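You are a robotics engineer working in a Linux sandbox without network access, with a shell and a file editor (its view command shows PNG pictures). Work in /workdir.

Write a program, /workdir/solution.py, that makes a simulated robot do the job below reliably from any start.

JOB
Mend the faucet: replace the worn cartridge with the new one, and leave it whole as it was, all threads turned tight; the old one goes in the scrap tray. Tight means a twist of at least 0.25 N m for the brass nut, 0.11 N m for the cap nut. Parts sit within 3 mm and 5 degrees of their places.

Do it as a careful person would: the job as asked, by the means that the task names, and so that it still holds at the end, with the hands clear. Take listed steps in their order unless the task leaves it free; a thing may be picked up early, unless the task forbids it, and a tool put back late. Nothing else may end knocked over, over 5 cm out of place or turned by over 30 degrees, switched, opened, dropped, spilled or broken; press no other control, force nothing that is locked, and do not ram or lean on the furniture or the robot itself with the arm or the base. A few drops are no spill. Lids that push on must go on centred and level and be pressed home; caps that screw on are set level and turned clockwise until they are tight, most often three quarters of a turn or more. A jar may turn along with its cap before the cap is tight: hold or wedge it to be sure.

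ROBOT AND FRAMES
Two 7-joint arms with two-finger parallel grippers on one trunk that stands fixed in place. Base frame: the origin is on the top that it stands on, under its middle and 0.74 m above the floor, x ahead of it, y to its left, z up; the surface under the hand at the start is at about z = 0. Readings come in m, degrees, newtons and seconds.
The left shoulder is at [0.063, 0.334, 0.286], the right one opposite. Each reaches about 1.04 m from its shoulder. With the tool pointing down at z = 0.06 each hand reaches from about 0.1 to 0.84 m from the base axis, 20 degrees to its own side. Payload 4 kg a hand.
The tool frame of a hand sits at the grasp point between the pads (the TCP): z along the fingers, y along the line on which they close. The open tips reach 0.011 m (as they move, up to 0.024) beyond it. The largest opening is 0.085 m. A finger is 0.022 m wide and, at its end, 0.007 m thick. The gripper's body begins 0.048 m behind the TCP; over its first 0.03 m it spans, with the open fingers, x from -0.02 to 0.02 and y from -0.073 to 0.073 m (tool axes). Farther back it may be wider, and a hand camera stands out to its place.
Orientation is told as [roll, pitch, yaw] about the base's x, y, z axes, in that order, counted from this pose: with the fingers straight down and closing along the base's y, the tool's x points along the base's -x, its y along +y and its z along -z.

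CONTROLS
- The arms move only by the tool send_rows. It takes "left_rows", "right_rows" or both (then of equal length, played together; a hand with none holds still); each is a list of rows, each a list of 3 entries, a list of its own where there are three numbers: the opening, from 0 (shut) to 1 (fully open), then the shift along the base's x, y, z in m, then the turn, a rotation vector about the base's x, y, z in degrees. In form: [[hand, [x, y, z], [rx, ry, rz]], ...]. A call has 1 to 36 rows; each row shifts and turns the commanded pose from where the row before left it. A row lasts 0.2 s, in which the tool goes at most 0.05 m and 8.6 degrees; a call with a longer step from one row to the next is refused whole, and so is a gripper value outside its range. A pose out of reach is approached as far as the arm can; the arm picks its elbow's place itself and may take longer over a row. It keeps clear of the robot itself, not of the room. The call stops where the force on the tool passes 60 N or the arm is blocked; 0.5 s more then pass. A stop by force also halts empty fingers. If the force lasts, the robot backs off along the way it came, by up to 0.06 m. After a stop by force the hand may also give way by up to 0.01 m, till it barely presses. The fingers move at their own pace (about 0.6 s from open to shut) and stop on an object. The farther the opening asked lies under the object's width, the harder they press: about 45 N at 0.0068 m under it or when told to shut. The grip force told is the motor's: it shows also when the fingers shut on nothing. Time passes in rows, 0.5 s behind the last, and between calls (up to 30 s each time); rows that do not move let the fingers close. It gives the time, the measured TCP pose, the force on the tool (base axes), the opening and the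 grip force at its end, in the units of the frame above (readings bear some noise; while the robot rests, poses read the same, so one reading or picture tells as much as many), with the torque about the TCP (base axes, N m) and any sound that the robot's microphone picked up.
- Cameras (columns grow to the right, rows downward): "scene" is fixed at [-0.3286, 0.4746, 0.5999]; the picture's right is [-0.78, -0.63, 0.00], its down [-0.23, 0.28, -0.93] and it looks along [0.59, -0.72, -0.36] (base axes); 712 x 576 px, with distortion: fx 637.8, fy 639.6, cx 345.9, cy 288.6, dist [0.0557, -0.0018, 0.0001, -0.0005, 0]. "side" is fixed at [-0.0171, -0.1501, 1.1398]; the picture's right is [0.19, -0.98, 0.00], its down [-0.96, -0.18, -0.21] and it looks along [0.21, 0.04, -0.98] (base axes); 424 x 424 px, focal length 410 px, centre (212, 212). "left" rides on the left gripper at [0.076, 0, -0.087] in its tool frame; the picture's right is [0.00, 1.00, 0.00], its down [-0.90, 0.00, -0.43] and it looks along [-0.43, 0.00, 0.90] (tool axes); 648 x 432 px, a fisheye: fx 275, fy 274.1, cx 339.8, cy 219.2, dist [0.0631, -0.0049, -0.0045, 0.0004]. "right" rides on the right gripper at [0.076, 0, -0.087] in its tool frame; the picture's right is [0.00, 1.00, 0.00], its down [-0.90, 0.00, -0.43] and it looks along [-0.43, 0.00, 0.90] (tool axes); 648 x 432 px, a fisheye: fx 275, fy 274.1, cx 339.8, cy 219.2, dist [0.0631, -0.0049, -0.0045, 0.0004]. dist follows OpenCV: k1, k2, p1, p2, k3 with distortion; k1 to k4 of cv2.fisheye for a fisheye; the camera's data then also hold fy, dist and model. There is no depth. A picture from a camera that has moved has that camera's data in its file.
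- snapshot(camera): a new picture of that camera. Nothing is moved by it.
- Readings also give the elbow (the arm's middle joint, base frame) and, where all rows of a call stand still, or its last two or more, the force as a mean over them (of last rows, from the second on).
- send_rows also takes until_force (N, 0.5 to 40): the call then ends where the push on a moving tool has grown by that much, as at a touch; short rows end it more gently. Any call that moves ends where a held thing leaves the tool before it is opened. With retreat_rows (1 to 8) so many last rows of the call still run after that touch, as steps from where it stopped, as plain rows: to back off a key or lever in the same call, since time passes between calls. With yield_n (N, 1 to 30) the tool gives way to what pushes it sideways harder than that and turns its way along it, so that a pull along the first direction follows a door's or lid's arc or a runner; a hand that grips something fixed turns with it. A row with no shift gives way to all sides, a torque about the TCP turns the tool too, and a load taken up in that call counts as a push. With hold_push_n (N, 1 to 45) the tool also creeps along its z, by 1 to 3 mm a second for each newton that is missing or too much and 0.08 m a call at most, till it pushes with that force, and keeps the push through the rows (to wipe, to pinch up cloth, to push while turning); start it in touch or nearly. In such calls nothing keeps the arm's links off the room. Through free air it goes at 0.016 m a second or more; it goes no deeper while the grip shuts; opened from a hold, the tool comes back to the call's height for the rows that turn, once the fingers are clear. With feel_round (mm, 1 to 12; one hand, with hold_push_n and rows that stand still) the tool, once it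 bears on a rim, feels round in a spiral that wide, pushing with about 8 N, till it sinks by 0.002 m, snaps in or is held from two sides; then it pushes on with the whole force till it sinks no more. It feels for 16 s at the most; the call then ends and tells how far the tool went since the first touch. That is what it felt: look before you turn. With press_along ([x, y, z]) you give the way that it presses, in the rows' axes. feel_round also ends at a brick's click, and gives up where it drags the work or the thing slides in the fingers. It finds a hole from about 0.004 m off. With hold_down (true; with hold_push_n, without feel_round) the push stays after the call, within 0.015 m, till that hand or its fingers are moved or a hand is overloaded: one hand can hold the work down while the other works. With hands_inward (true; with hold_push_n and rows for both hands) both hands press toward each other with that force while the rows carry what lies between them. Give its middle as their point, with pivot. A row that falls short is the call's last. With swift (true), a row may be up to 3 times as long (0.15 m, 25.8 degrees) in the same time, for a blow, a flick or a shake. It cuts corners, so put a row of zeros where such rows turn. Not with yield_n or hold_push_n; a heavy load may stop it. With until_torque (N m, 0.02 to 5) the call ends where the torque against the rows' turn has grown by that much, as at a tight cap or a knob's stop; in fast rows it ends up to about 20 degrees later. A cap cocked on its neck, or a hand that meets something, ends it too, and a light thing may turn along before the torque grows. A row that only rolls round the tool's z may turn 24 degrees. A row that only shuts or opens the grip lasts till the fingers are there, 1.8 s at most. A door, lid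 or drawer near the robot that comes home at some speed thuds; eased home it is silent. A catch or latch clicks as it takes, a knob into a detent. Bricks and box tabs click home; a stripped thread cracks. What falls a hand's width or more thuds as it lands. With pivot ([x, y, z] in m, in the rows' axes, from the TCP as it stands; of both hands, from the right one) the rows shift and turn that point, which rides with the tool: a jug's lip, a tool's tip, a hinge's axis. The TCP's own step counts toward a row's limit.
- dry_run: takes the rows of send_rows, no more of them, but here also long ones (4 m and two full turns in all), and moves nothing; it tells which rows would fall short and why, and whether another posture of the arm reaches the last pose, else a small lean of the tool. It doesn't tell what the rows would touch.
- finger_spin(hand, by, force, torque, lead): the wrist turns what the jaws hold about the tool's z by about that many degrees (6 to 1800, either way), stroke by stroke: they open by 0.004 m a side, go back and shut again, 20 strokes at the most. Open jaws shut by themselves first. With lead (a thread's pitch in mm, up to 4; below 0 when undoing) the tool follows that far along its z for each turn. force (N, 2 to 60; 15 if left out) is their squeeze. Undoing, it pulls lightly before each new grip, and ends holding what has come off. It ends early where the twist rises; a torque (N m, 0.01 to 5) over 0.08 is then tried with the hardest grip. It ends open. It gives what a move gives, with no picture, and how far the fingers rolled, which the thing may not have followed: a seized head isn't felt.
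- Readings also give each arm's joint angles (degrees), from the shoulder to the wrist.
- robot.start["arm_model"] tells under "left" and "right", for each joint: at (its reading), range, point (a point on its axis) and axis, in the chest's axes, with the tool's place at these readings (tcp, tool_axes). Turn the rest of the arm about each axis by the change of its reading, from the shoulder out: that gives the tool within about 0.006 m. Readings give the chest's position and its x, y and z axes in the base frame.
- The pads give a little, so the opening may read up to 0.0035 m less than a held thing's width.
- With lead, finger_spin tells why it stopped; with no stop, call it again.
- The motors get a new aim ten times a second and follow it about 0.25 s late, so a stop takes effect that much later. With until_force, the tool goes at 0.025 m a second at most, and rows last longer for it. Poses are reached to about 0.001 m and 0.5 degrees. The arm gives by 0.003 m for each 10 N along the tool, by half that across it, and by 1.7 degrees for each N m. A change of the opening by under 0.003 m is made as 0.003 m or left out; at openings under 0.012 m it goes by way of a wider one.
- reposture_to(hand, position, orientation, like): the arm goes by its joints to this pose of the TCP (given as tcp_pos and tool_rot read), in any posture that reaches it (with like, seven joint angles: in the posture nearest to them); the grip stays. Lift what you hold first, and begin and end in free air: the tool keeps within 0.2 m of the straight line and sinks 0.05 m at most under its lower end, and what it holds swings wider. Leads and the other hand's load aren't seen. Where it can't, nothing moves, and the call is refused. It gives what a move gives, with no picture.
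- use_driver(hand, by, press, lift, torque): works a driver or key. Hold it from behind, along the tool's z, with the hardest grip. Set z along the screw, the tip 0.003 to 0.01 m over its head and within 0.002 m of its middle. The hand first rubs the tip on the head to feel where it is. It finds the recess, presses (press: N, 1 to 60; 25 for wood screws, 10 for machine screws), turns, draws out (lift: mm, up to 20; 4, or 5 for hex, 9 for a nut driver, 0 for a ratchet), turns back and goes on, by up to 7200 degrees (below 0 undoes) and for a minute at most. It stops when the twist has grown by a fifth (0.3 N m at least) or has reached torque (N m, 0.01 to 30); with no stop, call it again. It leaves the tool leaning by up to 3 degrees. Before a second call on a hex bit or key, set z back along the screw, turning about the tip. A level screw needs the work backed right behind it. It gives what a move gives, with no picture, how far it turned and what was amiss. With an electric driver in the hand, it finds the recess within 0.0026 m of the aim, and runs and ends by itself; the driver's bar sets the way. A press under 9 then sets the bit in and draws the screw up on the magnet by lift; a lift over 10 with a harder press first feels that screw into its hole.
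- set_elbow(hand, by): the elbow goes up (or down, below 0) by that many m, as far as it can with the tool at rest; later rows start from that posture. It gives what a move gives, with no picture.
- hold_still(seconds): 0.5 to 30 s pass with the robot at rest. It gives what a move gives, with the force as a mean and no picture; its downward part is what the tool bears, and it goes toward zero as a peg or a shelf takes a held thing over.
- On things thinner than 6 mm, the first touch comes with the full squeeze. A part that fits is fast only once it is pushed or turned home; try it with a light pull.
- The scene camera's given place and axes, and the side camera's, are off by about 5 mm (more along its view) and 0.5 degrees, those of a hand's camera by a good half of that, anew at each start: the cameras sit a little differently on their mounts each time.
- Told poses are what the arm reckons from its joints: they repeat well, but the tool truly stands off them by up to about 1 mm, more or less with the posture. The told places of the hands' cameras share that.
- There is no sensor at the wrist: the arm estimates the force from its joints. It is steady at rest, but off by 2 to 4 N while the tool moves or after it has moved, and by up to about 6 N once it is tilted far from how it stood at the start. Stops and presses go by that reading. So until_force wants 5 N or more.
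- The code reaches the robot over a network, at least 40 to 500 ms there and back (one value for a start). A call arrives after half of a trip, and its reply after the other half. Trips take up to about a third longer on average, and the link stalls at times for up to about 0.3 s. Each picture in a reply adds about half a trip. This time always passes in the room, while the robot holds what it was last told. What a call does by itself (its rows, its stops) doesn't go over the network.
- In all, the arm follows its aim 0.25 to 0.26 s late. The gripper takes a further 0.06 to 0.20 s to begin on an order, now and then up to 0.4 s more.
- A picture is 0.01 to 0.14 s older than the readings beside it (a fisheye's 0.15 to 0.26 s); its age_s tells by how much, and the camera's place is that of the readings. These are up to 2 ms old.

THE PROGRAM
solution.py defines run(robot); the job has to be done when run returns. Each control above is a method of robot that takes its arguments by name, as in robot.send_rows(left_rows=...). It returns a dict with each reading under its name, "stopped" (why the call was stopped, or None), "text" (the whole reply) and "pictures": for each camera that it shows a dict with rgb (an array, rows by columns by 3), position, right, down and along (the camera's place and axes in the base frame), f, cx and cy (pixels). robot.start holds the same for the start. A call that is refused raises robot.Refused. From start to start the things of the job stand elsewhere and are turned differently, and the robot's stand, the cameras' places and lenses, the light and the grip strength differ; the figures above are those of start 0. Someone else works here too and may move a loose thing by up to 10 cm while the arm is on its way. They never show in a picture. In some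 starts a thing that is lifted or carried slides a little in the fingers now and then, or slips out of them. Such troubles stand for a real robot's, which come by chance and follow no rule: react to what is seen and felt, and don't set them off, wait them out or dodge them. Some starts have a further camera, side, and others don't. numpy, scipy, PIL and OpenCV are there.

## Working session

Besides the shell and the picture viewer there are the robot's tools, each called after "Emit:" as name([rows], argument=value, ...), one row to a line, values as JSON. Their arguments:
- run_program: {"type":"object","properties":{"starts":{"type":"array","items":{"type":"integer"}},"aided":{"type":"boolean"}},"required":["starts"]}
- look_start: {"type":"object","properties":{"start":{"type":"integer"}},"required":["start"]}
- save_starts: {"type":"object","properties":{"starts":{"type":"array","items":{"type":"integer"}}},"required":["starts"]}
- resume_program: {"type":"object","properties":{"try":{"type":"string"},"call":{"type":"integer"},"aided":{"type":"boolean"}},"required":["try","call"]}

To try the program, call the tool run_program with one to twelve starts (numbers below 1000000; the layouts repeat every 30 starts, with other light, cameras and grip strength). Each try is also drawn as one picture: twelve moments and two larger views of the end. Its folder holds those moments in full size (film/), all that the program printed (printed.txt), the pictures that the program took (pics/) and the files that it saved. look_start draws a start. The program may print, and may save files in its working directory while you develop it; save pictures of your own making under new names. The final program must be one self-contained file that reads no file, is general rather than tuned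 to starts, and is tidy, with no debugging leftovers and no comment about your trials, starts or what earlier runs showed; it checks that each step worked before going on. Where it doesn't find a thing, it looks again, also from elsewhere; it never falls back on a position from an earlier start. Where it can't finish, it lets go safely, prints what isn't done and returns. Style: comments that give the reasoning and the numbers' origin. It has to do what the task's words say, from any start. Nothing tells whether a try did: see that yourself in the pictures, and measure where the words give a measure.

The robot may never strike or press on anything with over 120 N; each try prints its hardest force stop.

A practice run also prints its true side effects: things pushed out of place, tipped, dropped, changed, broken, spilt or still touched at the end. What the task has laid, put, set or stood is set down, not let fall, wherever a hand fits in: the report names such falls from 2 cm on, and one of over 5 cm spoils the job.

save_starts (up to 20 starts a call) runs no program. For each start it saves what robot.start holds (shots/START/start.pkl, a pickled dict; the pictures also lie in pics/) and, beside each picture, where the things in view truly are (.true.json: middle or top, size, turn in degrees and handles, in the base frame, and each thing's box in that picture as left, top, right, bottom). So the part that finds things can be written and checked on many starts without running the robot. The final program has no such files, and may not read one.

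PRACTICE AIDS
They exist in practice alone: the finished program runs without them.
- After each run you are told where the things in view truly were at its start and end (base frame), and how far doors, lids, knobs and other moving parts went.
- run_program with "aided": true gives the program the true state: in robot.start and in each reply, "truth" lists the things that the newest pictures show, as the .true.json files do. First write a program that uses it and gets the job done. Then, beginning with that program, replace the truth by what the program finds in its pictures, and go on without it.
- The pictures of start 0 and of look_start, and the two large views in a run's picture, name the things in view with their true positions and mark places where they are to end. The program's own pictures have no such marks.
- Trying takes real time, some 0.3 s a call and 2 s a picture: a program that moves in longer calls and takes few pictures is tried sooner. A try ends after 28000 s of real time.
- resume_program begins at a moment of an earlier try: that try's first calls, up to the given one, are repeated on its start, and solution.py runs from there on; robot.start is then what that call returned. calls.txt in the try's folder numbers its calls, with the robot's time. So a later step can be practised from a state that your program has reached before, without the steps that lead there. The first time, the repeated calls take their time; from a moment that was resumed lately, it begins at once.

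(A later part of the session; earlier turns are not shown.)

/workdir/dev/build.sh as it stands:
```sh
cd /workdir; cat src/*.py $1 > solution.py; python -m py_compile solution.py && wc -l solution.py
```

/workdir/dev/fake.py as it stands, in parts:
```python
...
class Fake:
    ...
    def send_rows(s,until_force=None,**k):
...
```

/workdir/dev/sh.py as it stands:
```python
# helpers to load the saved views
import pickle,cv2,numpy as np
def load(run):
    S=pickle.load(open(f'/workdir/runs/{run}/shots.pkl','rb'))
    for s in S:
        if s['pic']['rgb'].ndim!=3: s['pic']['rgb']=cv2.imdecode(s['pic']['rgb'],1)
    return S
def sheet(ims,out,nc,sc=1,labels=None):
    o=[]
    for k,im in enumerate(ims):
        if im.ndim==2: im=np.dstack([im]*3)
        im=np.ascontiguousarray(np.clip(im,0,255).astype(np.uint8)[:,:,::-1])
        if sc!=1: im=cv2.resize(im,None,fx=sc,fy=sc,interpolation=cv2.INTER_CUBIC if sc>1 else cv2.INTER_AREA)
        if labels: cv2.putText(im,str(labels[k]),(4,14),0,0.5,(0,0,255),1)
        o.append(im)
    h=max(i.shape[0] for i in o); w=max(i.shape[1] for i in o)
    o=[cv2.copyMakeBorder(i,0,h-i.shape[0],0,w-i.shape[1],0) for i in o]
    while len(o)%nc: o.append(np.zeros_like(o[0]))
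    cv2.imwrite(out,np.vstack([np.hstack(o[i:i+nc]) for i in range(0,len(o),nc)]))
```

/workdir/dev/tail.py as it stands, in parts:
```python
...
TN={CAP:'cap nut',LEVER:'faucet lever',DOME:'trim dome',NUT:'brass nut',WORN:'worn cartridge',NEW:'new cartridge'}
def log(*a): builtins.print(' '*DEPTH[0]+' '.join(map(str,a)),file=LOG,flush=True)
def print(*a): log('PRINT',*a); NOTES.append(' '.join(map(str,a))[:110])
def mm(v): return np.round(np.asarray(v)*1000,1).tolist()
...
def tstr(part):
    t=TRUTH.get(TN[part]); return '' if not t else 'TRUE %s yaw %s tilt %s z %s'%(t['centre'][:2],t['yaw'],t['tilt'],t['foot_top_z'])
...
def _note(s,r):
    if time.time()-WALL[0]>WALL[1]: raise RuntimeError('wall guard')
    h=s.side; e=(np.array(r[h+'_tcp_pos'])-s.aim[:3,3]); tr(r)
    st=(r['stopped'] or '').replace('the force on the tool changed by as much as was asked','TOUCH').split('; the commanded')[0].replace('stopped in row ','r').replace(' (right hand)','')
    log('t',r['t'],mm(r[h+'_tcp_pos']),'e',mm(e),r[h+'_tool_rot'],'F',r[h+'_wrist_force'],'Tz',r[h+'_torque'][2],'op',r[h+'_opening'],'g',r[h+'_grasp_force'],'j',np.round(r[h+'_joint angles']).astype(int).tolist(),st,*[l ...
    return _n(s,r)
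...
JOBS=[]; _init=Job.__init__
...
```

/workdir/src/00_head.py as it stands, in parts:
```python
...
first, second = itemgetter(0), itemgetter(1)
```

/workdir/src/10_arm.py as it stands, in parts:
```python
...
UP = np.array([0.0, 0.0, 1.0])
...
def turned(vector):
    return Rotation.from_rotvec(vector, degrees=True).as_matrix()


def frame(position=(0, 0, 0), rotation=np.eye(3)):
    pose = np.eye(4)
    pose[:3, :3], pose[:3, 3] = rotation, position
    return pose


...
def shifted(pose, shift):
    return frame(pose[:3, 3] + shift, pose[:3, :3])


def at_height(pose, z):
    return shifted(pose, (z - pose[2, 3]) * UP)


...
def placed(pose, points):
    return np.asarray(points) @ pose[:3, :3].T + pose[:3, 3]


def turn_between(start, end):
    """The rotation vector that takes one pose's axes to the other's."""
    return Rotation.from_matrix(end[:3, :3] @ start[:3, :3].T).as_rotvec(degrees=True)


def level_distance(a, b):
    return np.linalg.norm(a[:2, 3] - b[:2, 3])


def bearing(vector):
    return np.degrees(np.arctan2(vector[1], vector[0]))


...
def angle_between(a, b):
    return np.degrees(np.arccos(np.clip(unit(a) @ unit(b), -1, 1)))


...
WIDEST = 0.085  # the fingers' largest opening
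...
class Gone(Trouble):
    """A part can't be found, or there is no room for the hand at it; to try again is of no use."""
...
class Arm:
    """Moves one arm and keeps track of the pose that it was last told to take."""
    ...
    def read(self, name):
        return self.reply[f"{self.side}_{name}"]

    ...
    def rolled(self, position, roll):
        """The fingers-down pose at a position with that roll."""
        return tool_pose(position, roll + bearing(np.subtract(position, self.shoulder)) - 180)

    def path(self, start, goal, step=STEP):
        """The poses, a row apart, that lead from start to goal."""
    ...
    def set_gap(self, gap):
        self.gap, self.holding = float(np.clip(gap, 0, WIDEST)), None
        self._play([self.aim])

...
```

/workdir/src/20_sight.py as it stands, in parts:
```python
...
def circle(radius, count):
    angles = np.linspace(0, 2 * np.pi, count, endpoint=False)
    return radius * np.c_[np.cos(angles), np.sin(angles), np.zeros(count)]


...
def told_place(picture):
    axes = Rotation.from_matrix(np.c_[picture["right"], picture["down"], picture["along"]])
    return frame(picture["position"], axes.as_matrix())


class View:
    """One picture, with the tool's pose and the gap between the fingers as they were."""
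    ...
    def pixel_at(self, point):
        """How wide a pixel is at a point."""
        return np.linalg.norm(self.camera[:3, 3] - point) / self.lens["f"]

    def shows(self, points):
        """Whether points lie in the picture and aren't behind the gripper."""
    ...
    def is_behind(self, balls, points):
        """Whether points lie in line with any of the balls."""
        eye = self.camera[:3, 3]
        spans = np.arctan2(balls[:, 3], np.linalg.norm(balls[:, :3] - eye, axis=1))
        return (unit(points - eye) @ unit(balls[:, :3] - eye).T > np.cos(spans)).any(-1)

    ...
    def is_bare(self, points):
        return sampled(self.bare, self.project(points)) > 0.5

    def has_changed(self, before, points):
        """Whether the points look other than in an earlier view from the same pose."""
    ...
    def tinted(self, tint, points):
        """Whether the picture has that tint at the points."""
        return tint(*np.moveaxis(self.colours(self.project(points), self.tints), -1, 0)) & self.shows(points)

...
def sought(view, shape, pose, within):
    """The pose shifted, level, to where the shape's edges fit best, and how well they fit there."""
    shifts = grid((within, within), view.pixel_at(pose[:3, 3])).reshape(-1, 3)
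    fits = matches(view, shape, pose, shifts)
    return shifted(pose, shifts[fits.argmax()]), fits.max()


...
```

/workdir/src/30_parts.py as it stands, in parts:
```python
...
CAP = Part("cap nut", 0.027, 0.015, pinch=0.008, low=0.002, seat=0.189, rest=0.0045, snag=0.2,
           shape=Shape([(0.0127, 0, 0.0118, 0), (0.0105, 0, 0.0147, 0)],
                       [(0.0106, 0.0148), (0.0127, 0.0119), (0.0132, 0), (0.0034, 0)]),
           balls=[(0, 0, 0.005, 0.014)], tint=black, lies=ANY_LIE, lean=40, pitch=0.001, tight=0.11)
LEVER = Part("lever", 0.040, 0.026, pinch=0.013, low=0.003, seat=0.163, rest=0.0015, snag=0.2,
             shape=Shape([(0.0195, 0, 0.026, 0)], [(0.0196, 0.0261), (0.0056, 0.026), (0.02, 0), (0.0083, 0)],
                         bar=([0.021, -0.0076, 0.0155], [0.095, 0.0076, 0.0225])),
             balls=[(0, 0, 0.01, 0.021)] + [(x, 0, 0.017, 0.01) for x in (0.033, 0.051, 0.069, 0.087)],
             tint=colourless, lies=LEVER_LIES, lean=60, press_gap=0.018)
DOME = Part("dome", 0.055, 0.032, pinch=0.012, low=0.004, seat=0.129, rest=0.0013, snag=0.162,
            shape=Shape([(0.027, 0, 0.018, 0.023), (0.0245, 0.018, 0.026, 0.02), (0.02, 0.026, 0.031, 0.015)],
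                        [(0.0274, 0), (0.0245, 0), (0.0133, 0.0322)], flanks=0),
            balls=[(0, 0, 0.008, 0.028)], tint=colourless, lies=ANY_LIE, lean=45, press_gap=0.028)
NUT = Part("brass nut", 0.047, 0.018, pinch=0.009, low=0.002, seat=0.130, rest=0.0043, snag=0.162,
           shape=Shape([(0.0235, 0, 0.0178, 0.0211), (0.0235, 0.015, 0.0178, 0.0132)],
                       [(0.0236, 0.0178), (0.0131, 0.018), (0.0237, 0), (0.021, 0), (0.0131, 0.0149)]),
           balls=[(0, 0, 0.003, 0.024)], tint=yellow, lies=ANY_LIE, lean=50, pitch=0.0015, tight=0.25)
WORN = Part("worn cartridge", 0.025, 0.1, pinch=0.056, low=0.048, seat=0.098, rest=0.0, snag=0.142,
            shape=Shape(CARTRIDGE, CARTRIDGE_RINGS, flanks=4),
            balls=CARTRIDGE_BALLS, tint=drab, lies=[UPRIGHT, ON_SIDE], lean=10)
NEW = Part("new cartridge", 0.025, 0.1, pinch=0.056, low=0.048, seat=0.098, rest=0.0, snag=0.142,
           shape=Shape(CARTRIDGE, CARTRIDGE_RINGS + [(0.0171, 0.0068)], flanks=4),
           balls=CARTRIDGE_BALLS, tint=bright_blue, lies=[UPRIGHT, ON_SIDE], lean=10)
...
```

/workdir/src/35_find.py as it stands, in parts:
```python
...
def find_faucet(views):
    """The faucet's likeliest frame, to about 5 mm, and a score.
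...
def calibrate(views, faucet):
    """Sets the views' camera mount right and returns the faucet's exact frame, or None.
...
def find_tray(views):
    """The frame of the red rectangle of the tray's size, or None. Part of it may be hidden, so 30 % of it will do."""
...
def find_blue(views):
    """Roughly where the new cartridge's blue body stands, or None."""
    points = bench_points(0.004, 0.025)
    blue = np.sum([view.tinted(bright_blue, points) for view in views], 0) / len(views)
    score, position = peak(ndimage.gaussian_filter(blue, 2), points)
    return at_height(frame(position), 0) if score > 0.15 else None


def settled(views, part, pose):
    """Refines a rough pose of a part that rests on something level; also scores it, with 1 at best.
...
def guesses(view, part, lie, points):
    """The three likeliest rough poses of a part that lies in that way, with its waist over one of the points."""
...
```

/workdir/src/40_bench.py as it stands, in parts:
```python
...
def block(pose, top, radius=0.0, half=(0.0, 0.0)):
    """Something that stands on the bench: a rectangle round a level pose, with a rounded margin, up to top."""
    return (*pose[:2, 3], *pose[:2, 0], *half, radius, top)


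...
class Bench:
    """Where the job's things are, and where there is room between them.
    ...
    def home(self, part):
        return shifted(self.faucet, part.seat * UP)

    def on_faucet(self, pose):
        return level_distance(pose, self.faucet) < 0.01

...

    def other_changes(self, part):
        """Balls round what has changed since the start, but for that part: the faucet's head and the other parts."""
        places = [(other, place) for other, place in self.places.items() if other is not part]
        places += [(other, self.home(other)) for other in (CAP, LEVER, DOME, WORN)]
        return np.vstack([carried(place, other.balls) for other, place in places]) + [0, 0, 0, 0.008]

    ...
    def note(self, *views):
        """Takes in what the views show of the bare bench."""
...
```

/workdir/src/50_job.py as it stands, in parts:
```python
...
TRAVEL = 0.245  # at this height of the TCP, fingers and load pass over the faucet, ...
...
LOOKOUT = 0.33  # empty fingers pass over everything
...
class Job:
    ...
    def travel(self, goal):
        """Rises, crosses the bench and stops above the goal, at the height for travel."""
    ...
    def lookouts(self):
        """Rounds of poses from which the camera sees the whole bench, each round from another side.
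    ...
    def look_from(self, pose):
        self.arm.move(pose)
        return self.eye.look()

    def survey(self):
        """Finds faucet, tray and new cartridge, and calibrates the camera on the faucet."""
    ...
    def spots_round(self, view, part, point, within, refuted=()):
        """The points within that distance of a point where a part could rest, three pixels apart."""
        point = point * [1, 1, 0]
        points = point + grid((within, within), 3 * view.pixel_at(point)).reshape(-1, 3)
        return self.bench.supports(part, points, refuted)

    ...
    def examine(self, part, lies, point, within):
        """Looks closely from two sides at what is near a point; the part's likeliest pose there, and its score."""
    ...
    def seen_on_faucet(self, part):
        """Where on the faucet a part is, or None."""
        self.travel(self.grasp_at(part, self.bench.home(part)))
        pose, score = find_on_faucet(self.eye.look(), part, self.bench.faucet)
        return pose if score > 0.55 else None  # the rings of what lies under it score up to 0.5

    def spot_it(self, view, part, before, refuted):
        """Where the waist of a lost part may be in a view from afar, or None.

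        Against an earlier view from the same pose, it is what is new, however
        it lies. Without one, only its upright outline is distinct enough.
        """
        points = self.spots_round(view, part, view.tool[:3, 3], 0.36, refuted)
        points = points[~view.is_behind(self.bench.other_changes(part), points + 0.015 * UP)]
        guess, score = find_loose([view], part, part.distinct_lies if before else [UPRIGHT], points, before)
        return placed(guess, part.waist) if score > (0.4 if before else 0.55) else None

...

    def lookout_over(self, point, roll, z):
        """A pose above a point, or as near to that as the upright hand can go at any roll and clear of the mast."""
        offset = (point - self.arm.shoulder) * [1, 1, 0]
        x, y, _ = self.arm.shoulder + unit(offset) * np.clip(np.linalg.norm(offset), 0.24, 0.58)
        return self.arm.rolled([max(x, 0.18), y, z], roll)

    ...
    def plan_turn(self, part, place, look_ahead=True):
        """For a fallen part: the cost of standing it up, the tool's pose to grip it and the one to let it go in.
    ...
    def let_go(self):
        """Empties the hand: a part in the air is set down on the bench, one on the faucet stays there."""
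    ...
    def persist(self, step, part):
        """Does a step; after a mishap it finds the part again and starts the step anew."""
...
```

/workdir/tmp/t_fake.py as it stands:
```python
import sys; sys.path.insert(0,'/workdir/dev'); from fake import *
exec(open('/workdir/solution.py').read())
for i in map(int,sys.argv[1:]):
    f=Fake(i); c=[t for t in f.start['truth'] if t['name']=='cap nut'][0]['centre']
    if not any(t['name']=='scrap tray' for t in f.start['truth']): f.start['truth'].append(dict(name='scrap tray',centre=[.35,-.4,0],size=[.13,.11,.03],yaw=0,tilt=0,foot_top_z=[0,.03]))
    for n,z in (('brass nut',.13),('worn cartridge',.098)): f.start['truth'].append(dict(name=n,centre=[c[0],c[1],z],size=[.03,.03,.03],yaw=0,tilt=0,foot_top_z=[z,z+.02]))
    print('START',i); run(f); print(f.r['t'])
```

```bash
cd /workdir; cat runs/026_start121/pics/147_right.json; echo; cat dev/t_srch.py; cat dev/t_fake.py | head -50; cat dev/short.sh dev/pr.sh
```

```text
{"position": [0.3218, 0.0876, 0.417], "right": [-0.8135, -0.5815, -0.0013], "down": [-0.5249, 0.7336, 0.4316], "along": [-0.25, 0.3518, -0.9021], "f": 275.0, "cx": 339.8, "cy": 219.2, "fy": 274.1, "dist": [0.0631, -0.0049, -0.0045, 0.0004], "model": "fisheye", "age_s": 0.206}
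exec(open('/workdir/dev/v2.py').read())
from multiprocessing import Pool
CASES=[('020_start7',CAP,20,(0.26,-0.277)),('020_start7',LEVER,402,(0.557,-0.045)),('020_start7',LEVER,640,(0.545,-0.102)),('020_start7',DOME,700,(0.601,-0.106)),('020_start7',NUT,756,(0.48,-0.102)),('020_start3',CAP,50,(0.446,0.272)),('020_start3',LEVER,32,(0.325,0.107)),('020_start3',LEVER,124,(0.226,0.198)),('018_start7',LEVER,10,(0.62,-0.38))]
def one(c):
    d,part,lo,tc=CASES[c]; job=fake_job(d,False); b=job.bench; S=SH[d]; o=[]
    for r in range(9):
        ks=[k for k in range(lo,min(lo+70,len(S))) if np.abs(S[k]['tool']-S[r]['tool']).max()<0.02]
        if not ks: continue
        v,bf=mk(S[ks[0]]),mk(S[r]); t0=time.time()
        P=job.spots_round(v,part,v.tool[:3,3],0.36); P=P[~v.is_behind(b.other_changes(part),P+0.015*UP)]; p,sc=find_loose([v],part,part.lies,P,bf)
        o.append('r%d %s'%(r,'-' if p is None else str(p[:2,3])+'err %.0f tilt %.0f sc %.2f t%.0f'%(np.linalg.norm(placed(p,[0.0375*(part is LEVER),0,part.height/2])[:2]-tc)*1e3,angle_between(p[:3,2],UP),sc,time.time()-t0))+('' if v.shows(np.array([*tc,0.01])) else ' (hidden)'))
    return '%s %s: '%(d,part.name)+' | '.join(o)
SH={d:load(d) for d in {c[0] for c in CASES}}
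load=lambda d:SH[d]
if __name__=='__main__': print('\n'.join(Pool(2).map(one,range(len(CASES)))))
# kinematic dry run with the finders replaced by the truth: checks planning on all layouts
import sys,os,time; sys.path.insert(0,'/workdir/dev'); os.chdir('/workdir/tmp')
exec(open('/workdir/solution.py').read().split('# ======== debug tail')[0])
from fake import Fake
import pickle
def things(n):
    r=Fake(n); return r,{t['name']:t for t in r.start['truth']}
for n in map(int,sys.argv[1:]) if sys.argv[1:] else range(30):
    r,T=things(n); t0=time.time()
    if n==1: T['scrap tray']=dict(centre=[0.052,0.163],yaw=0)
    if not all(k in T for k in ('scrap tray','new cartridge')) or not ('trim dome' in T or 'cap nut' in T): print(n,'missing',[k for k in ('scrap tray','new cartridge','trim dome') if k not in T]); continue
    P=lambda t,d=0: frame([*t['centre'][:2],0],turned((t['yaw']+d)*UP))
    j=Job(r); a=j.arm; j.make_ready()
    b=j.bench=Bench(P(T.get('trim dome') or T['cap nut'],180),[block(frame(a.shoulder),0.6,0.05),block(frame(j.idle_arm.shoulder),2.0,0.06),block(j.idle_arm.aim,2.0,0.08)])
    b.tray=P(T['scrap tray']); b.places[NEW]=P(T['new cartridge'])
    c=b.cells.reshape(-1,3); B=[block(P(T[k]),1,0,np.array(T[k]['size'][:2])/2) for k in ('leaflet','supply hose carton') if k in T]
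    b.shown[:]=3; b.bare[:]=3*((distances(B+[MAST],c).min(0)>0.01)&(c[:,0]>-0.05)&(c[:,0]<0.75)).reshape(b.bare.shape); b.note()
    out=[]
    def tv(g):
        k=r.calls; j.travel(g); return 'H' if HI.pop()>0.3 else ''
    mv=a.move
    def move(p,step=0.045):
        rows=a.path(a.aim,p); bl=b.blocks(j.part if a.holding else None,True)
        worst=max(j.cost(q,bl,a.gap) for q in rows); out.append('^' if p[2,3]>0.35 and a.aim[2,3]>0.35 else ''); out.append('!' if worst>=1 else ''); a.aim=p
    a.move=move; a.aim=a.rolled([*b.faucet[:2,3],0.245],0)
    try:
        for part in (CAP,LEVER,DOME,NUT):
            g=j.grasp_at(part,b.home(part),143 if part.pitch else 0); j.travel(g); j.part=part; j.held=np.linalg.inv(g)@b.home(part); a.holding=0.02
            cst,g=j.easiest(part,j.spots(part),j.held); j.travel(g); b.places[part]=g@j.held; a.holding=None
            out.append(' %s(%.2f,%.2f)c%.0f'%(part.name[:3],*g[:2,3],cst*1e3))
        g,h=j.plan(WORN,all_round(b.home(WORN)),j.tray_spots()); j.travel(g); j.part,j.held,a.holding=WORN,h,0.02
        cst,g=j.easiest(WORN,j.tray_spots(),h); j.travel(g); a.holding=None; b.places[WORN]=g@h; out.append(' worn t%.0f c%.0f'%(angle_between(g[:3,2],-UP),cst*1e3))
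        for part in (NEW,NUT,DOME,LEVER,CAP):
            g,h=j.plan(part,alike(part,b.places[part]),alike(part,b.home(part))); c1=j.easiest(part,alike(part,b.places[part]),h)[0]; j.travel(g); j.part,j.held,a.holding=part,h,0.02
            cst,g=j.easiest(part,alike(part,b.home(part)),h); j.travel(g); a.holding=None; b.places[part]=b.home(part)
            out.append(' %s t%.0f c%.0f/%.0f'%(part.name[:3],angle_between(g[:3,2],-UP),c1*1e3,cst*1e3))
    except Exception as e: out.append(' FAIL '+repr(e)+str(b.free_spot(part,a.shoulder)[:2,3])+str(b.faucet[:2,3]))
    print(n,''.join(out),'%.0fs'%(time.time()-t0))
# compact view of a log: short.sh RUN 'sed range'
f=runs/$1/log.txt; [ -f $f ] || f=runs/$1/printed.txt
sed -n "$2p" $f | sed 's/stopped in row [0-9]* ([a-z]* hand): //; s/; the commanded.*//; s/the force on the tool changed by as much as was asked/TOUCH/; s/, /,/g; s/^ *t //' | cut -c1-${3:-190}
grep -v 'allow a turn' runs/$1*/printed.txt | sed 's/stopped in row.*changed by as much.*/STOP/' | awk '!(/^     T/ && seen[$0]++)'
```

```bash
cd /workdir; cat dev/v2.py; ls shots | tr '\n' ' '; grep -n "def find_loose" -A 20 src/35_find.py | head -5
```

```text
exec(open('/workdir/dev/v1.py').read())
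exec(compile(open('/workdir/src/50_job.py').read(),'job','exec'))
import os
def num(s): return [float(x) for x in re.findall(r'-?\d+\.?\d*',s)]
class FR:
    def __init__(s,n): s.start=pickle.load(open(f'/workdir/shots/{n%30}/start.pkl','rb'))
def fake_job(d,lay=True):
    """the job as it is after the survey of run d, with the four parts laid out"""
    L=[l.strip() for l in open(f'/workdir/runs/{d}/log.txt')]; S=load(d); k=0
    for s in L:
        if s.startswith('SHOT'): k=int(s.split()[1])
        if s.startswith('calibrate') and 'None' not in s: n=num(s); fa=frame(np.array(n[:3])/1e3,turned(n[3]*UP))
        if s.startswith('find_tray') and not s.startswith('find_tray None'): n=num(s); tray=frame(np.array(n[:3])/1e3,turned(n[3]*UP))
        if s.startswith('find_blue') and not s.startswith('find_blue None'): n=num(s); blue=frame(np.array(n[:3])/1e3)
        if s.startswith('REMOVE'): break
    job=Job(FR(int(d.split('start')[1]))); arm=job.arm
    job.idle_arm.aim=job.idle_arm.rolled([0.3,0.44,0.45],0); arm.aim=arm.rolled(at_height(fa,TRAVEL)[:3,3],0)
    job.bench=b=Bench(fa,[block(frame(arm.shoulder),0.6,0.05),block(frame(job.idle_arm.shoulder),2.0,0.06),block(job.idle_arm.aim,2.0,0.08)])
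    b.tray,b.places[NEW]=tray,blue; b.note(*[mk(s,S[k]['mount']) for s in S[:k+1]])
    for part in (CAP,LEVER,DOME,NUT)*lay:
        grasp,held=job.plan(part,alike(part,b.home(part)),job.spots(part)); b.places[part]=job.easiest(part,job.spots(part),held)[1]@held
    return job
RUNS=sorted(os.path.basename(d) for d in glob.glob('/workdir/runs/01[24]_start*'))
0 1 10 11 12 13 14 15 16 17 18 19 2 20 21 22 23 24 25 26 27 28 29 3 4 5 6 7 8 9 159:def find_loose(views, part, lies, points, before=None):
160-    """The likeliest pose of a part that rests on one of the points in one of the lies, and its score.
161-
162-    before is an earlier view from the first one's pose; with it, only what is new since then counts.
163-    """
```

Emit:
save_starts(starts=[121])

```text
shots/121: start.pkl, pics/000_scene.true.json, pics/000_right.true.json, pics/000_left.true.json, pics/000_side.true.json
```

```bash
cd /workdir; python - <<'E'
def rep(f,a,b):
    s=open(f).read(); assert s.count(a)==1,(f,a[:50],s.count(a)); open(f,'w').write(s.replace(a,b))
rep('src/35_find.py','''def find_loose(views, part, lies, points, before=None):
    """The likeliest pose of a part that rests on one of the points in one of the lies, and its score.

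    before is an earlier view from the first one's pose; with it, only what is new since then counts.
    """
    view = views[0]
    body = points[:, None] + circle(0.8 * part.radius, 8) + 0.015 * UP
    likely = view.tinted(part.tint, body) & ~view.is_bare(body)
    if before is not None:
        likely &= view.has_changed(before, body)
    points = points[likely.mean(1) > 0.2]
    if not len(points):
        return None, 0.0
    found = [settled(views, part, sought(view, part.shape, pose, 3 * view.pixel_at(pose[:3, 3]))[0])
             for lie in lies for pose in guesses(view, part, lie, points)]
    return max(found, key=second, default=(None, 0.0))
''','''def could_be_at(view, part, points, before=None):
    """For each point: whether the picture has the part's colour over it, rather than bare bench.

    before is an earlier view from the same pose; with it, only what is new since then counts.
    """
    body = points[:, None] + circle(0.8 * part.radius, 8) + 0.015 * UP
    likely = view.tinted(part.tint, body) & ~view.is_bare(body)
    if before is not None:
        likely &= view.has_changed(before, body)
    return likely.mean(1) > 0.2


def is_new(views, pose):
    """Whether the cartridge at a pose is the new one. The two have the same outline; only the blue band tells."""
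    band = placed(pose, np.vstack([circle(0.016, 12) + z * UP for z in (0.02, 0.03, 0.04)]))
    return np.mean([view.tinted(bright_blue, band) for view in views]) > 0.25


def find_loose(views, part, lies, points, before=None):
    """The likeliest pose of a part that rests on one of the points in one of the lies, and its score."""
    view = views[0]
    points = points[could_be_at(view, part, points, before)]
    if not len(points):
        return None, 0.0
    found = [settled(views, part, sought(view, part.shape, pose, 3 * view.pixel_at(pose[:3, 3]))[0])
             for lie in lies for pose in guesses(view, part, lie, points)]
    found = [(pose, score) for pose, score in found if not (part is WORN and is_new(views, pose))]
    return max(found, key=second, default=(None, 0.0))
''')
rep('src/40_bench.py','''    def other_changes(self, part):''','''    def missed(self, view):
        """The loose parts that a view should show at their places, and doesn't."""
        spots = {part: placed(place, part.waist) for part, place in self.places.items() if not self.on_faucet(place)}
        return [part for part, spot in spots.items()
                if view.shows(spot) and not could_be_at(view, part, spot[None] * [1, 1, 0]).any()]

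    def other_changes(self, part):''')
s=open('src/50_job.py').read()
a=s.index('    def spot_it('); b=s.index('    def lookout_over(')
s=s[:a]+'''    def pick_out(self, view, part, before, refuted):
        """Examines the two likeliest things that a view from afar shows; the part's pose if it is one, else None.

        Against an earlier view from the same pose, it is what is new, however
        it lies. Without one, only its upright outline is distinct enough.
        """
        for _ in range(2):
            points = self.spots_round(view, part, view.tool[:3, 3], 0.36, refuted)
            points = points[~view.is_behind(self.bench.other_changes(part), points + 0.015 * UP)]
            guess, score = find_loose([view], part, part.distinct_lies if before else [UPRIGHT], points, before)
            if score < (0.4 if before else 0.55):
                break
            place, score = self.examine(part, part.distinct_lies, placed(guess, part.waist), 0.03)
            if score > 0.55:
                return place
            refuted.append(placed(guess, part.waist))
        return None

    def search(self, part, last):
        """Looks for a part that is not where it should be, first near where it last was, then all over the bench."""
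        bench = self.bench
        refuted = {each: [] for each in bench.places}
        self.arm.set_gap(WIDEST)
        fell_near_faucet = level_distance(last, bench.faucet) < 0.05
        place = self.seen_on_faucet(part) if fell_near_faucet else None
        if place is not None:
            return place
        again = sorted(self.first_views, key=lambda view: level_distance(view.tool, last) - view.shows(last[:3, 3]))
        others = [self.lookout_over(last[:3, 3], roll, LOOKOUT) for roll in (0, 90)] + sum(self.lookouts()[1:], [])
        for lookout, before in [(view.tool, view) for view in again] + [(pose, None) for pose in others]:
            self.travel(lookout)
            view = self.look_from(lookout)
            # A falling part can knock another away and come to lie in its place, so the others are tracked first.
            for each in [other for other in bench.missed(view) if other is not part] + [part]:
                place = self.pick_out(view, each, before, refuted[each])
                if place is not None:
                    bench.places[each] = place
            if place is not None:
                return place
        if fell_near_faucet:  # chrome on chrome is hard to see; the grip will tell
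            return shifted(bench.home(part), part.rest * UP)
        raise Gone("it is nowhere to be seen")

'''+s[b:]
open('src/50_job.py','w').write(s)
E
sh dev/build.sh
cat > dev/t_121.py <<'E'
import sys,json,pickle,glob,time; sys.path.insert(0,'/workdir')
from PIL import Image
exec(''.join(open(f).read() for f in sorted(glob.glob('/workdir/src/*.py'))))
class FR:
    def __init__(s,n): s.start=pickle.load(open(f'/workdir/shots/{n}/start.pkl','rb'))
job=Job(FR(121)); arm=job.arm; told=job.eye.mount.copy()
def V(n,gap=0.085):
    p=json.load(open(f'/workdir/runs/026_start121/pics/{n:03d}_right.json')); p['rgb']=np.array(Image.open(f'/workdir/runs/026_start121/pics/{n:03d}_right.png').convert('RGB'))
    return View(p,told_place(p)@np.linalg.inv(told),gap,job.eye.mount)
def ps(p): return None if p is None else '%s yaw %.0f tilt %.0f'%(np.round(p[:3,3]*1e3,1),bearing(p[:,2]),angle_between(p[:3,2],UP))
views=[V(n) for n in (7,9,12,15,18,20,23,25,28)]
fa,_=find_faucet(views[:4]); fa=calibrate(views[-6:],fa); print(ps(fa))
job.idle_arm.aim=job.idle_arm.rolled([0.3,0.44,0.45],0); arm.aim=arm.rolled(at_height(fa,TRAVEL)[:3,3],0)
job.bench=b=Bench(fa,[block(frame(arm.shoulder),0.6,0.05),block(frame(job.idle_arm.shoulder),2.0,0.06),block(job.idle_arm.aim,2.0,0.08)])
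b.tray,b.places[NEW]=find_tray(views),find_blue(views); b.note(*views); print('new',ps(b.places[NEW]))
b.places[CAP]=frame([0.4,0.021,0]); b.places[LEVER]=frame([0.402-0.0375*np.cos(np.radians(31)),-0.05-0.0375*np.sin(np.radians(31)),0],turned(31*UP)); b.places[DOME]=frame([0.351,-0.17,0]); b.places[NUT]=frame([0.411,-0.259,0])
v=V(147); bf=min(views,key=lambda w:np.abs(w.tool-v.tool).max())
print('missed',[p.name for p in b.missed(v)],[p.name for p in b.missed(V(144))])
def spot(part):
    P=job.spots_round(v,part,v.tool[:3,3],0.36); P=P[~v.is_behind(b.other_changes(part),P+0.015*UP)]
    p,sc=find_loose([v],part,part.distinct_lies,P,bf); print('spot',part.name,ps(p),'%.2f'%sc); return p
spot(WORN)
p=spot(NEW); ex=[V(152),V(156)]
q,sc=find_loose(ex,NEW,NEW.lies,job.spots_round(ex[0],NEW,placed(p,NEW.waist),0.03)); print('examine',ps(q),sc)
print('as worn',find_loose(ex,WORN,WORN.lies,job.spots_round(ex[0],WORN,placed(p,NEW.waist),0.03))[1])
b.places[NEW]=q
p=spot(WORN); v4=V(144)
p,sc=find_loose([v4,v],WORN,WORN.lies,job.spots_round(v4,WORN,placed(p,WORN.waist),0.03)); print(ps(p),sc); b.places[WORN]=p
t0=time.time(); r=job.plan_turn(WORN,p); print('plan',r[0],ps(r[1]),time.time()-t0)
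E
python dev/t_121.py
```

```text
1771 solution.py
[274.9 149.5   0. ] yaw 0 tilt 0
new [234.  12.   0.] yaw 0 tilt 0
missed ['new cartridge'] ['new cartridge']
spot worn cartridge [244.9  34.6   0. ] yaw 0 tilt 0 0.37
spot new cartridge [ 226.8 -111.3   17.2] yaw -165 tilt 90 0.70
examine [ 228.2 -110.7   17.2] yaw -165 tilt 90 0.6820062946987981
as worn 0.0
spot worn cartridge [256.3  19.5  17.2] yaw 157 tilt 90 0.67
[256.2  19.   17.2] yaw 156 tilt 90 0.648950278180202
plan 0.15403855984647702 [237.2  27.3  29.2] yaw 156 tilt 174 8.427522897720337
```

```bash
cd /workdir; for f in drop drop2 drop3; do echo "--- $f"; cat dev/$f.py; done; cat dev/v1.py | head -30; for d in 014_start67 014_start71; do grep -n -B6 -A3 "slipped" runs/$d/log.txt | grep -v "^--" | cut -c1-200 | head -40; done
```

```text
--- drop

# ======== drop experiment ========
def true_place(part):
    t=TRUTH[TN[part]]; return frame([t['centre'][0],t['centre'][1],0])
def _run(robot):
    job=Job(robot); job.survey(); arm=job.arm
    rng=np.random.default_rng(int(abs(job.bench.tray[0,3])*1e6))
    for part in (CAP,LEVER,DOME,NUT,WORN,NEW):
        for rep in range(2):
            try:
                job.take(part,job.spots(part)); goal=job.carry(job.spots(part))
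                a=rng.uniform(0,360); d=turned(a*UP)[:,0]*0.03
                mode=rng.integers(2)
                if mode==0:
                    arm.move(shifted(arm.aim,-2.5*d)); step=d
                else:
                    arm.move(at_height(arm.aim,rng.uniform(0.15,0.245))); step=-0.02*UP
                z0=arm.aim[2,3]; xy=(goal@job.held)[:2,3]
                g=arm.gap/WIDEST; o=(part.width+0.006)/WIDEST
                rows=[[g,step.tolist(),[0,0,0]]]+[[o,step.tolist(),[0,0,0]]]*2
                if mode==0: rows+=[[o,step.tolist(),[0,0,0]]]*2
                r=robot.send_rows(right_rows=rows); arm.holding=None; arm.gap=o*WIDEST; arm._note(r); arm.aim=arm.pose
                arm._note(robot.hold_still(seconds=2)); heard=r['text'].count('thud')
                arm.gap=WIDEST
                TRUTH.pop(TN[part],None)
                job.travel(job.lookout_over(frame([*xy,0]),arm.roll_of(arm.aim))); job.eye.look()
                if TN[part] not in TRUTH:
                    NOTES.append('%s GONE'%part.name[:3]); job.bench.places[part]=frame([2,2,0]); break
                p=true_place(part); job.bench.places[part]=p; t=TRUTH[TN[part]]
                log('DROP',part.name,mode,round(z0,2),t)
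                NOTES.append('%s m%d z%.2f d%.0f tilt %s z%.3f'%(part.name[:3],mode,z0,1e3*np.linalg.norm(p[:2,3]-xy),t['tilt'],t['centre'][2]))
                if t['tilt']>15 or t['foot_top_z'][0]>0.002:
                    for roll in (0,100):
                        job.travel(job.lookout_over(p,roll,TRAVEL)); job.eye.look(); log('FALLEN',part.name,len(SHOTS)-1)
                    job.bench.obstacles.append(block(p,0.05,0.05))
                    break
                job.bench.places[part]=job.search(part,p)
            except Trouble as e:
                NOTES.append('%s TROUBLE %s'%(part.name[:3],e))
                try: job.let_go()
                except Trouble: pass
                break
--- drop2

# ======== forced drops in the normal job ========
BUDGET={CAP:2,LEVER:2,DOME:2,NUT:2,WORN:1,NEW:1}; STOP_AFTER=6; RNG=np.random.default_rng(1); STATE=dict(turning=False,carry=False)
_play0=Arm._play
def _play(s,poses,**o):
    job=JOBS[0] if JOBS else None
    if s.holding and STATE['carry'] and not o and len(poses)>3 and BUDGET[job.part]>0 and not STATE['turning'] and RNG.random()<0.6:
        k=int(RNG.integers(1,len(poses)-1))
        if level_distance(poses[k],job.bench.faucet)>0.012 or RNG.random()<0.15:
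            BUDGET[job.part]-=1; part=poses[:k+5][:36]; g=s.gap/WIDEST; w=(s.holding+0.008)/WIDEST
            rows=[[w if k<=i<k+3 else g,(q-p)[:3,3].tolist(),turn_between(p,q).tolist()] for i,(p,q) in enumerate(zip([s.aim]+part,part))]
            log('DROP',job.part.name,mm(poses[k][:3,3]))
            s.robot.send_rows(right_rows=rows); r=s.robot.send_rows(right_rows=[[w,[0,0,0],[0,0,0]]]); r=s.robot.send_rows(right_rows=[[g,[0,0,0],[0,0,0]]]*4)
            s.reply=r; s.aim=s.pose; s._note(r)
    return _play0(s,poses,**o)
Arm._play=_play
def flag(name,key):
    f=getattr(Job,name)
    def g(s,*a,**k):
        STATE[key]=True
        try: return f(s,*a,**k)
        finally: STATE[key]=False
    setattr(Job,name,g)
flag('turn_over','turning'); flag('carry','carry')
_search=Job.search
def search(s,part,last):
    r=_search(s,part,last); t=TRUTH.get(TN[part],{})
    NOTES.append('%s>%.0f(%s)'%(part.name[:3],angle_between(r[:3,2],UP),t.get('tilt'))); return r
Job.search=search
_pr=print
def print(*a):
    if 'slipped' in a[0]: log('PRINT',*a); NOTES.append('/')
    else: _pr(*a)
def _run(robot):
    global RNG
    job=Job(robot); job.survey(); RNG=np.random.default_rng(int(abs(job.bench.faucet[0,3])*1e7))
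    steps=[(job.remove,p) for p in (CAP,LEVER,DOME,NUT)]+[(job.scrap,WORN)]+[(job.fit,p) for p in (NEW,NUT,DOME,LEVER,CAP)]
    for step,part in steps[:STOP_AFTER]:
        try: job.persist(step,part)
        except Trouble as e:
            NOTES.append('FAILED '+part.name); job.let_go()
            if job.bench.on_faucet(job.bench.places[part]): job.bench.places[part]=frame([2,2,0])
    job.let_go()
--- drop3

# ======== every part is dropped into given lies and has to be stood up again ========
PLAN={7:[(CAP,1),(CAP,2),(LEVER,2),(LEVER,3),(DOME,1)],3:[(CAP,2),(LEVER,4),(LEVER,2),(DOME,1),(NUT,1),(NUT,2)]}
def _run(robot):
    job=Job(robot); job.survey(); arm=job.arm; b=job.bench; rng=np.random.default_rng(int(abs(b.faucet[0,3])*1e7))
    def true_tilt(part):
        robot.snapshot(camera='right'); return TRUTH.get(TN[part],{}).get('tilt')
    for part,count in ((CAP,3),(LEVER,3),(DOME,2),(NUT,2)):
        job.persist(job.remove,part); done=0
        for attempt in range(14):
            if done>=count: break
            try:
                job.take(part,job.spots(part))
                spot=b.free_spot(part,arm.shoulder)
                goal=None
                for k in range(40):
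                    R=turned(rng.uniform(0,360)*UP)@turned([rng.uniform(-50,50),rng.uniform(-60,60),0])
                    _,goal=job.easiest(part,[frame(spot[:3,3]+[0,0,rng.uniform(0.06,0.14)],R)],job.held)
                    if goal is not None and angle_between(R[:,2],UP)>45: break
                job.travel(goal); arm.move(goal); log('DROP',part.name); arm.set_gap(WIDEST); robot.hold_still(seconds=2); arm.rise(TRAVEL)
                tilt=true_tilt(part)
                b.places[part]=job.search(part,goal); seen=angle_between(b.places[part][:3,2],UP)
                if seen<30 and (tilt or 0)<30: continue
                done+=1; NOTES.append('%s %s seen %.0f'%(part.name[:3],tilt,seen))
                job.persist(lambda p:(job.take(p,job.spots(p)),job.put_down(job.carry(job.spots(p)))),part)
                NOTES.append('=>%s'%true_tilt(part))
            except Trouble as e:
                NOTES.append('FAILED %s: %s'%(part.name,e)); job.let_go(); break
    job.let_go()
_to=Job.turn_over
def turn_over(s,part):
    _to(s,part); NOTES.append('T%.0f'%angle_between(s.bench.places[part][:3,2],UP))
Job.turn_over=turn_over
import sys,time,glob; sys.path.insert(0,'/workdir/dev')
from sh import *
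for f in sorted(glob.glob('/workdir/src/[0-4]*.py')): exec(compile(open(f).read(),f,'exec'))
np.set_printoptions(precision=2,suppress=True,linewidth=170)
def mk(s,mount=None): return View(s['pic'],s['tool'],s['gap'],s['mount'] if mount is None else mount)
def truth(s,name):
    for t in s['truth'] or []:
        if t['name']==name: return t
def crop(view,entries,size=70,sc=4,centre=None,gain=1):
    pts=[view.project(placed(pose,shape.edges(view,pose)[0])) for shape,pose in entries]
    c=np.round(np.vstack(pts).mean(0) if centre is None else centre).astype(int)
    M=np.array([[sc,0,(size-c[0])*sc],[0,sc,(size-c[1])*sc]],float)
    im=np.clip(cv2.warpAffine(view.rgb,M,(int(2*size*sc),int(2*size*sc)),flags=cv2.INTER_CUBIC)*gain,0,255).astype(np.uint8)
    for P in pts:
        for p in P: cv2.circle(im,tuple(np.round((M@[*p,1])*8).astype(int)),6,(255,0,255),-1,cv2.LINE_AA,3)
    return im
import re,ast
TNS={'cap nut':CAP,'lever':LEVER,'dome':DOME,'brass nut':NUT,'worn cartridge':WORN,'new cartridge':NEW}
def drops(runs):
    """(run, part name, truth dict, [shot indices])"""
    out=[]
    for d in runs:
        L=open(f'/workdir/runs/{d}/log.txt').read().splitlines(); last=None
        for i,l in enumerate(L):
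            s=l.strip()
            if s.startswith('SHOT'): last=int(s.split()[1])
            if s.startswith('DROP'):
                name=re.match(r'DROP (.*?) \d',s)[1]; t=ast.literal_eval(s[s.index('{'):]); ks=[last]
                for m in L[i+1:]:
                    m=m.strip()
130-    t 246.4 [325.7, -99.9, 153.9] e [1.0, 0.1, -3.0] [0.0, -0.3, 77.9] F [-0.5, 0.1, -0.5] Tz 0.04 op 0.0592 g 0.2 j [51, 18, 13, 118, -6, 45, -136] 
131-    t 247.6 [324.8, -99.5, 153.8] e [-0.3, 0.5, -0.5] [0.2, -0.3, 78.0] F [-3.3, 0.3, 0.9] Tz 0.07 op 0.0476 g 63.0 j [51, 18, 13, 118, -6, 45, -136] 
132-    t 255.2 [325.6, -99.9, 155.1] e [0.8, 0.5, -0.4] [-0.1, -0.3, 3.9] F [-1.1, -1.4, 3.2] Tz -0.09 op 0.0476 g 62.2 j [-1, 30, -58, 116, 32, 52, 109] 
133-    t 256.0 [325.4, -99.7, 157.0] e [0.6, 0.7, -1.5] [-0.1, -0.3, 3.8] F [0.1, -0.4, -1.7] Tz -0.11 op 0.0476 g 62.6 j [-1, 29, -59, 116, 32, 53, 109] 
134-    t 256.9 [325.5, -99.9, 160.2] e [0.7, 0.5, -1.3] [-0.1, -0.3, 3.8] F [-0.3, -0.4, -1.7] Tz -0.15 op 0.0476 g 63.3 j [-2, 29, -59, 115, 32, 53, 110] 
135-   t 258.7 [325.4, -99.9, 180.0] e [0.6, 0.5, -1.5] [-0.1, -0.3, 3.7] F [-0.4, -0.1, -1.3] Tz -0.03 op 0.0332 g 0.1 j [-4, 27, -61, 114, 29, 56, 112] r7: the held thing left the tool
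136:PRINT brass nut: it slipped out of the fingers
137-LET_GO
138- t 259.9 [325.4, -99.9, 180.0] e [0.0, 0.0, 0.0] [-0.1, -0.3, 3.7] F [-0.5, -0.2, -1.2] Tz -0.01 op 0.0532 g 0.1 j [-4, 27, -61, 114, 29, 56, 112] 
139- t 261.6 [325.2, -100.2, 245.5] e [-0.2, -0.3, 0.5] [-0.1, -0.3, 3.7] F [0.2, 1.0, -0.4] Tz -0.13 op 0.0532 g 0.1 j [-10, 22, -67, 106, 22, 66, 118] 
138-  t 276.9 [325.2, -0.2, 244.6] e [0.1, 0.3, -0.4] [-0.2, 0.0, 14.2] F [1.1, 0.2, 0.5] Tz -0.12 op 0.0467 g 31.0 j [44, 20, -10, 95, 4, 66, 140] 
139-  t 280.2 [450.2, -430.0, 244.0] e [0.2, 0.0, -1.0] [-0.2, -0.3, -45.7] F [0.0, 0.7, 0.0] Tz 0.09 op 0.0467 g 31.3 j [-1, 16, 17, 100, -5, 64, 154] 
140-  SHOT 15
141-  find_in_hand brass nut d [-0.3, 0.0, -1.2] [0.0, -1.5, -0.0] share 0.68 [450.4, -430.7, 222.0] yaw -44.7 tilt 1.8 TRUE [0.45, -0.43] yaw -86.0 tilt 0 z [0.222, 0.241] (0.1s)
142- PUT_DOWN
143-  t 282.0 [450.6, -429.9, 166.3] e [0.6, 0.1, 104.2] [-0.2, 0.9, -45.9] F [-0.5, -0.8, 0.4] Tz 0.01 op 0.0326 g 0.0 j [-2, 23, 17, 107, -9, 52, 158] r4: the held thing left the tool heard: thud
144:PRINT brass nut: it slipped out of the fingers
145-LET_GO
146- t 283.4 [450.5, -430.1, 166.2] e [-0.1, -0.2, -0.1] [-0.2, 0.9, -45.9] F [-0.6, -0.8, 0.4] Tz 0.01 op 0.0528 g 0.1 j [-2, 23, 17, 107, -9, 52, 158] 
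147- t 285.1 [450.3, -430.1, 245.6] e [-0.3, -0.2, 0.6] [-0.2, 0.8, -45.9] F [0.5, 0.4, 1.2] Tz -0.08 op 0.0528 g 0.0 j [-2, 17, 17, 99, -6, 66, 155] 
321-  CLOSE_ON lever
322-   t 510.0 [441.5, -239.7, 25.1] e [0.5, -0.2, -0.2] [-0.2, 0.1, -134.6] F [-0.1, -0.4, 0.6] Tz 0.06 op 0.0602 g 0.0 j [4, 39, -13, 116, 18, 27, 15] 
323-   t 511.3 [441.5, -239.7, 25.1] e [0.5, -0.2, -0.2] [-0.2, 0.1, -135.1] F [0.0, -0.4, 0.5] Tz 0.08 op 0.04 g 30.8 j [4, 39, -13, 116, 18, 27, 15] 
324- SET_ON lever
325-  CARRY
326-   t 513.0 [441.0, -239.6, 135.1] e [-0.0, -0.1, -109.9] [-0.1, 0.2, -135.0] F [0.5, -0.7, 0.4] Tz 0.18 op 0.0259 g 0.1 j [-1, 26, -19, 111, 11, 45, 21] r5: the held thing left the tool
327:PRINT lever: it slipped out of the fingers
328-LET_GO
329- t 514.3 [441.0, -239.6, 135.0] e [0.0, 0.0, -0.1] [-0.2, 0.1, -135.1] F [0.4, -0.9, 0.6] Tz 0.16 op 0.0461 g 0.0 j [-1, 26, -19, 111, 11, 45, 21] 
330- t 516.5 [440.5, -239.2, 245.3] e [-0.5, 0.4, 0.3] [-0.2, 0.1, -135.1] F [-0.5, -1.3, -0.2] Tz -0.04 op 0.0461 g 0.1 j [-4, 16, -22, 100, 6, 64, 25] 
```

```bash
cd /workdir; cat > dev/drop6.py <<'E'

# ======== forced slips at a random row of a carry, all through the normal job ========
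RNG=np.random.default_rng(1); STATE=dict(off=0,left=None); P_DROP={'remove':0.3,'scrap':0.9,'fit':0.45}
_play0=Arm._play
def _play(s,poses,**o):
    job=JOBS[0] if JOBS else None
    if s.holding and not STATE['off'] and not o and STATE['left'] is not None and len(poses)>2:
        k=STATE['left']; STATE['left']-=len(poses)-1
        if k<len(poses)-1:
            STATE['left']=None; part=(poses+[poses[-1]]*3)[:k+3][:36]; g=s.gap/WIDEST; w=(s.holding+0.008)/WIDEST
            rows=[[w if k<=i else g,(q-p)[:3,3].tolist(),turn_between(p,q).tolist()] for i,(p,q) in enumerate(zip([s.aim]+part,part))]
            log('DROP',job.part.name,mm(poses[k][:3,3]))
            NOTES.append('[%s d%.0f z%.0f]'%(job.part.name[:3],1e3*level_distance(poses[k],job.bench.faucet),1e3*poses[k][2,3]))
            s.robot.send_rows(right_rows=rows); r=s.robot.send_rows(right_rows=[[w,[0,0,0],[0,0,0]]]); r=s.robot.send_rows(right_rows=[[g,[0,0,0],[0,0,0]]]*4)
            s.reply=r; s.aim=s.pose; s._note(r)
            return None if np.allclose(s.aim,poses[-1],atol=0.002) else _play0(s,s.path(s.aim,poses[-1]))
    return _play0(s,poses,**o)
Arm._play=_play
def quiet(name):
    f=getattr(Job,name)
    def g(s,*a,**k):
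        STATE['off']+=1
        try: return f(s,*a,**k)
        finally: STATE['off']-=1
    setattr(Job,name,g)
for n in ('turn_over','unscrew','screw_on','press_home','let_go'): quiet(n)
_search=Job.search
def search(s,part,last):
    r=_search(s,part,last); t=TRUTH.get(TN[part],{})
    NOTES.append('>%.0f(%s)z%.0f'%(angle_between(r[:3,2],UP),t.get('tilt'),1e3*placed(r,part.waist)[2])); return r
Job.search=search
_to=Job.turn_over
def turn_over(s,part):
    _to(s,part); NOTES.append('T%.0f'%angle_between(s.bench.places[part][:3,2],UP))
Job.turn_over=turn_over
_pr=print
def print(*a):
    if 'slipped' in a[0]: log('PRINT',*a); NOTES.append('/')
    else: _pr(*a)
def _run(robot):
    global RNG
    job=Job(robot); job.survey(); RNG=np.random.default_rng(int(abs(job.bench.faucet[0,3])*1e7))
    steps=[('remove',job.remove,p) for p in (CAP,LEVER,DOME,NUT)]+[('scrap',job.scrap,WORN)]+[('fit',job.fit,p) for p in (NEW,NUT,DOME,LEVER,CAP)]
    for kind,step,part in steps:
        STATE['left']=int(RNG.integers(1,26)) if RNG.random()<P_DROP[kind] else None
        try: job.persist(step,part)
        except Trouble as e:
            NOTES.append('FAILED '+part.name); STATE['left']=None; log('FAILED',part.name,tstr(part)); job.let_go()
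            if kind=='fit': break
            if job.bench.on_faucet(job.bench.places[part]): job.bench.places[part]=frame([2,2,0])
    job.let_go()
WALL[1]=4500
E
sh dev/build.sh "dev/tail.py dev/drop6.py"; cat >> dev/t_121.py <<'E'
for n,g in ((204,.085),(208,.085),(211,.045),(213,.045)):
    w=V(n,g); P=job.spots_round(w,NEW,np.array([0.47,0.05,0]),0.12); p,sc=find_loose([w],NEW,[UPRIGHT],P)
    band = placed(p, np.vstack([circle(0.016, 12) + z * UP for z in (0.02, 0.03, 0.04)])); print(n,ps(p),'%.2f'%sc,w.tinted(bright_blue,band).mean())
E
python dev/t_121.py | tail -4
```

```text
1899 solution.py
204 [481.   69.4   0. ] yaw 0 tilt 0 0.86 0.4722222222222222
208 [480.7  69.8   0. ] yaw 0 tilt 0 0.86 0.5555555555555556
211 [480.4  69.4   0. ] yaw 0 tilt 0 0.89 0.4166666666666667
213 [480.5  69.2   0. ] yaw 0 tilt 0 0.87 0.5555555555555556
```

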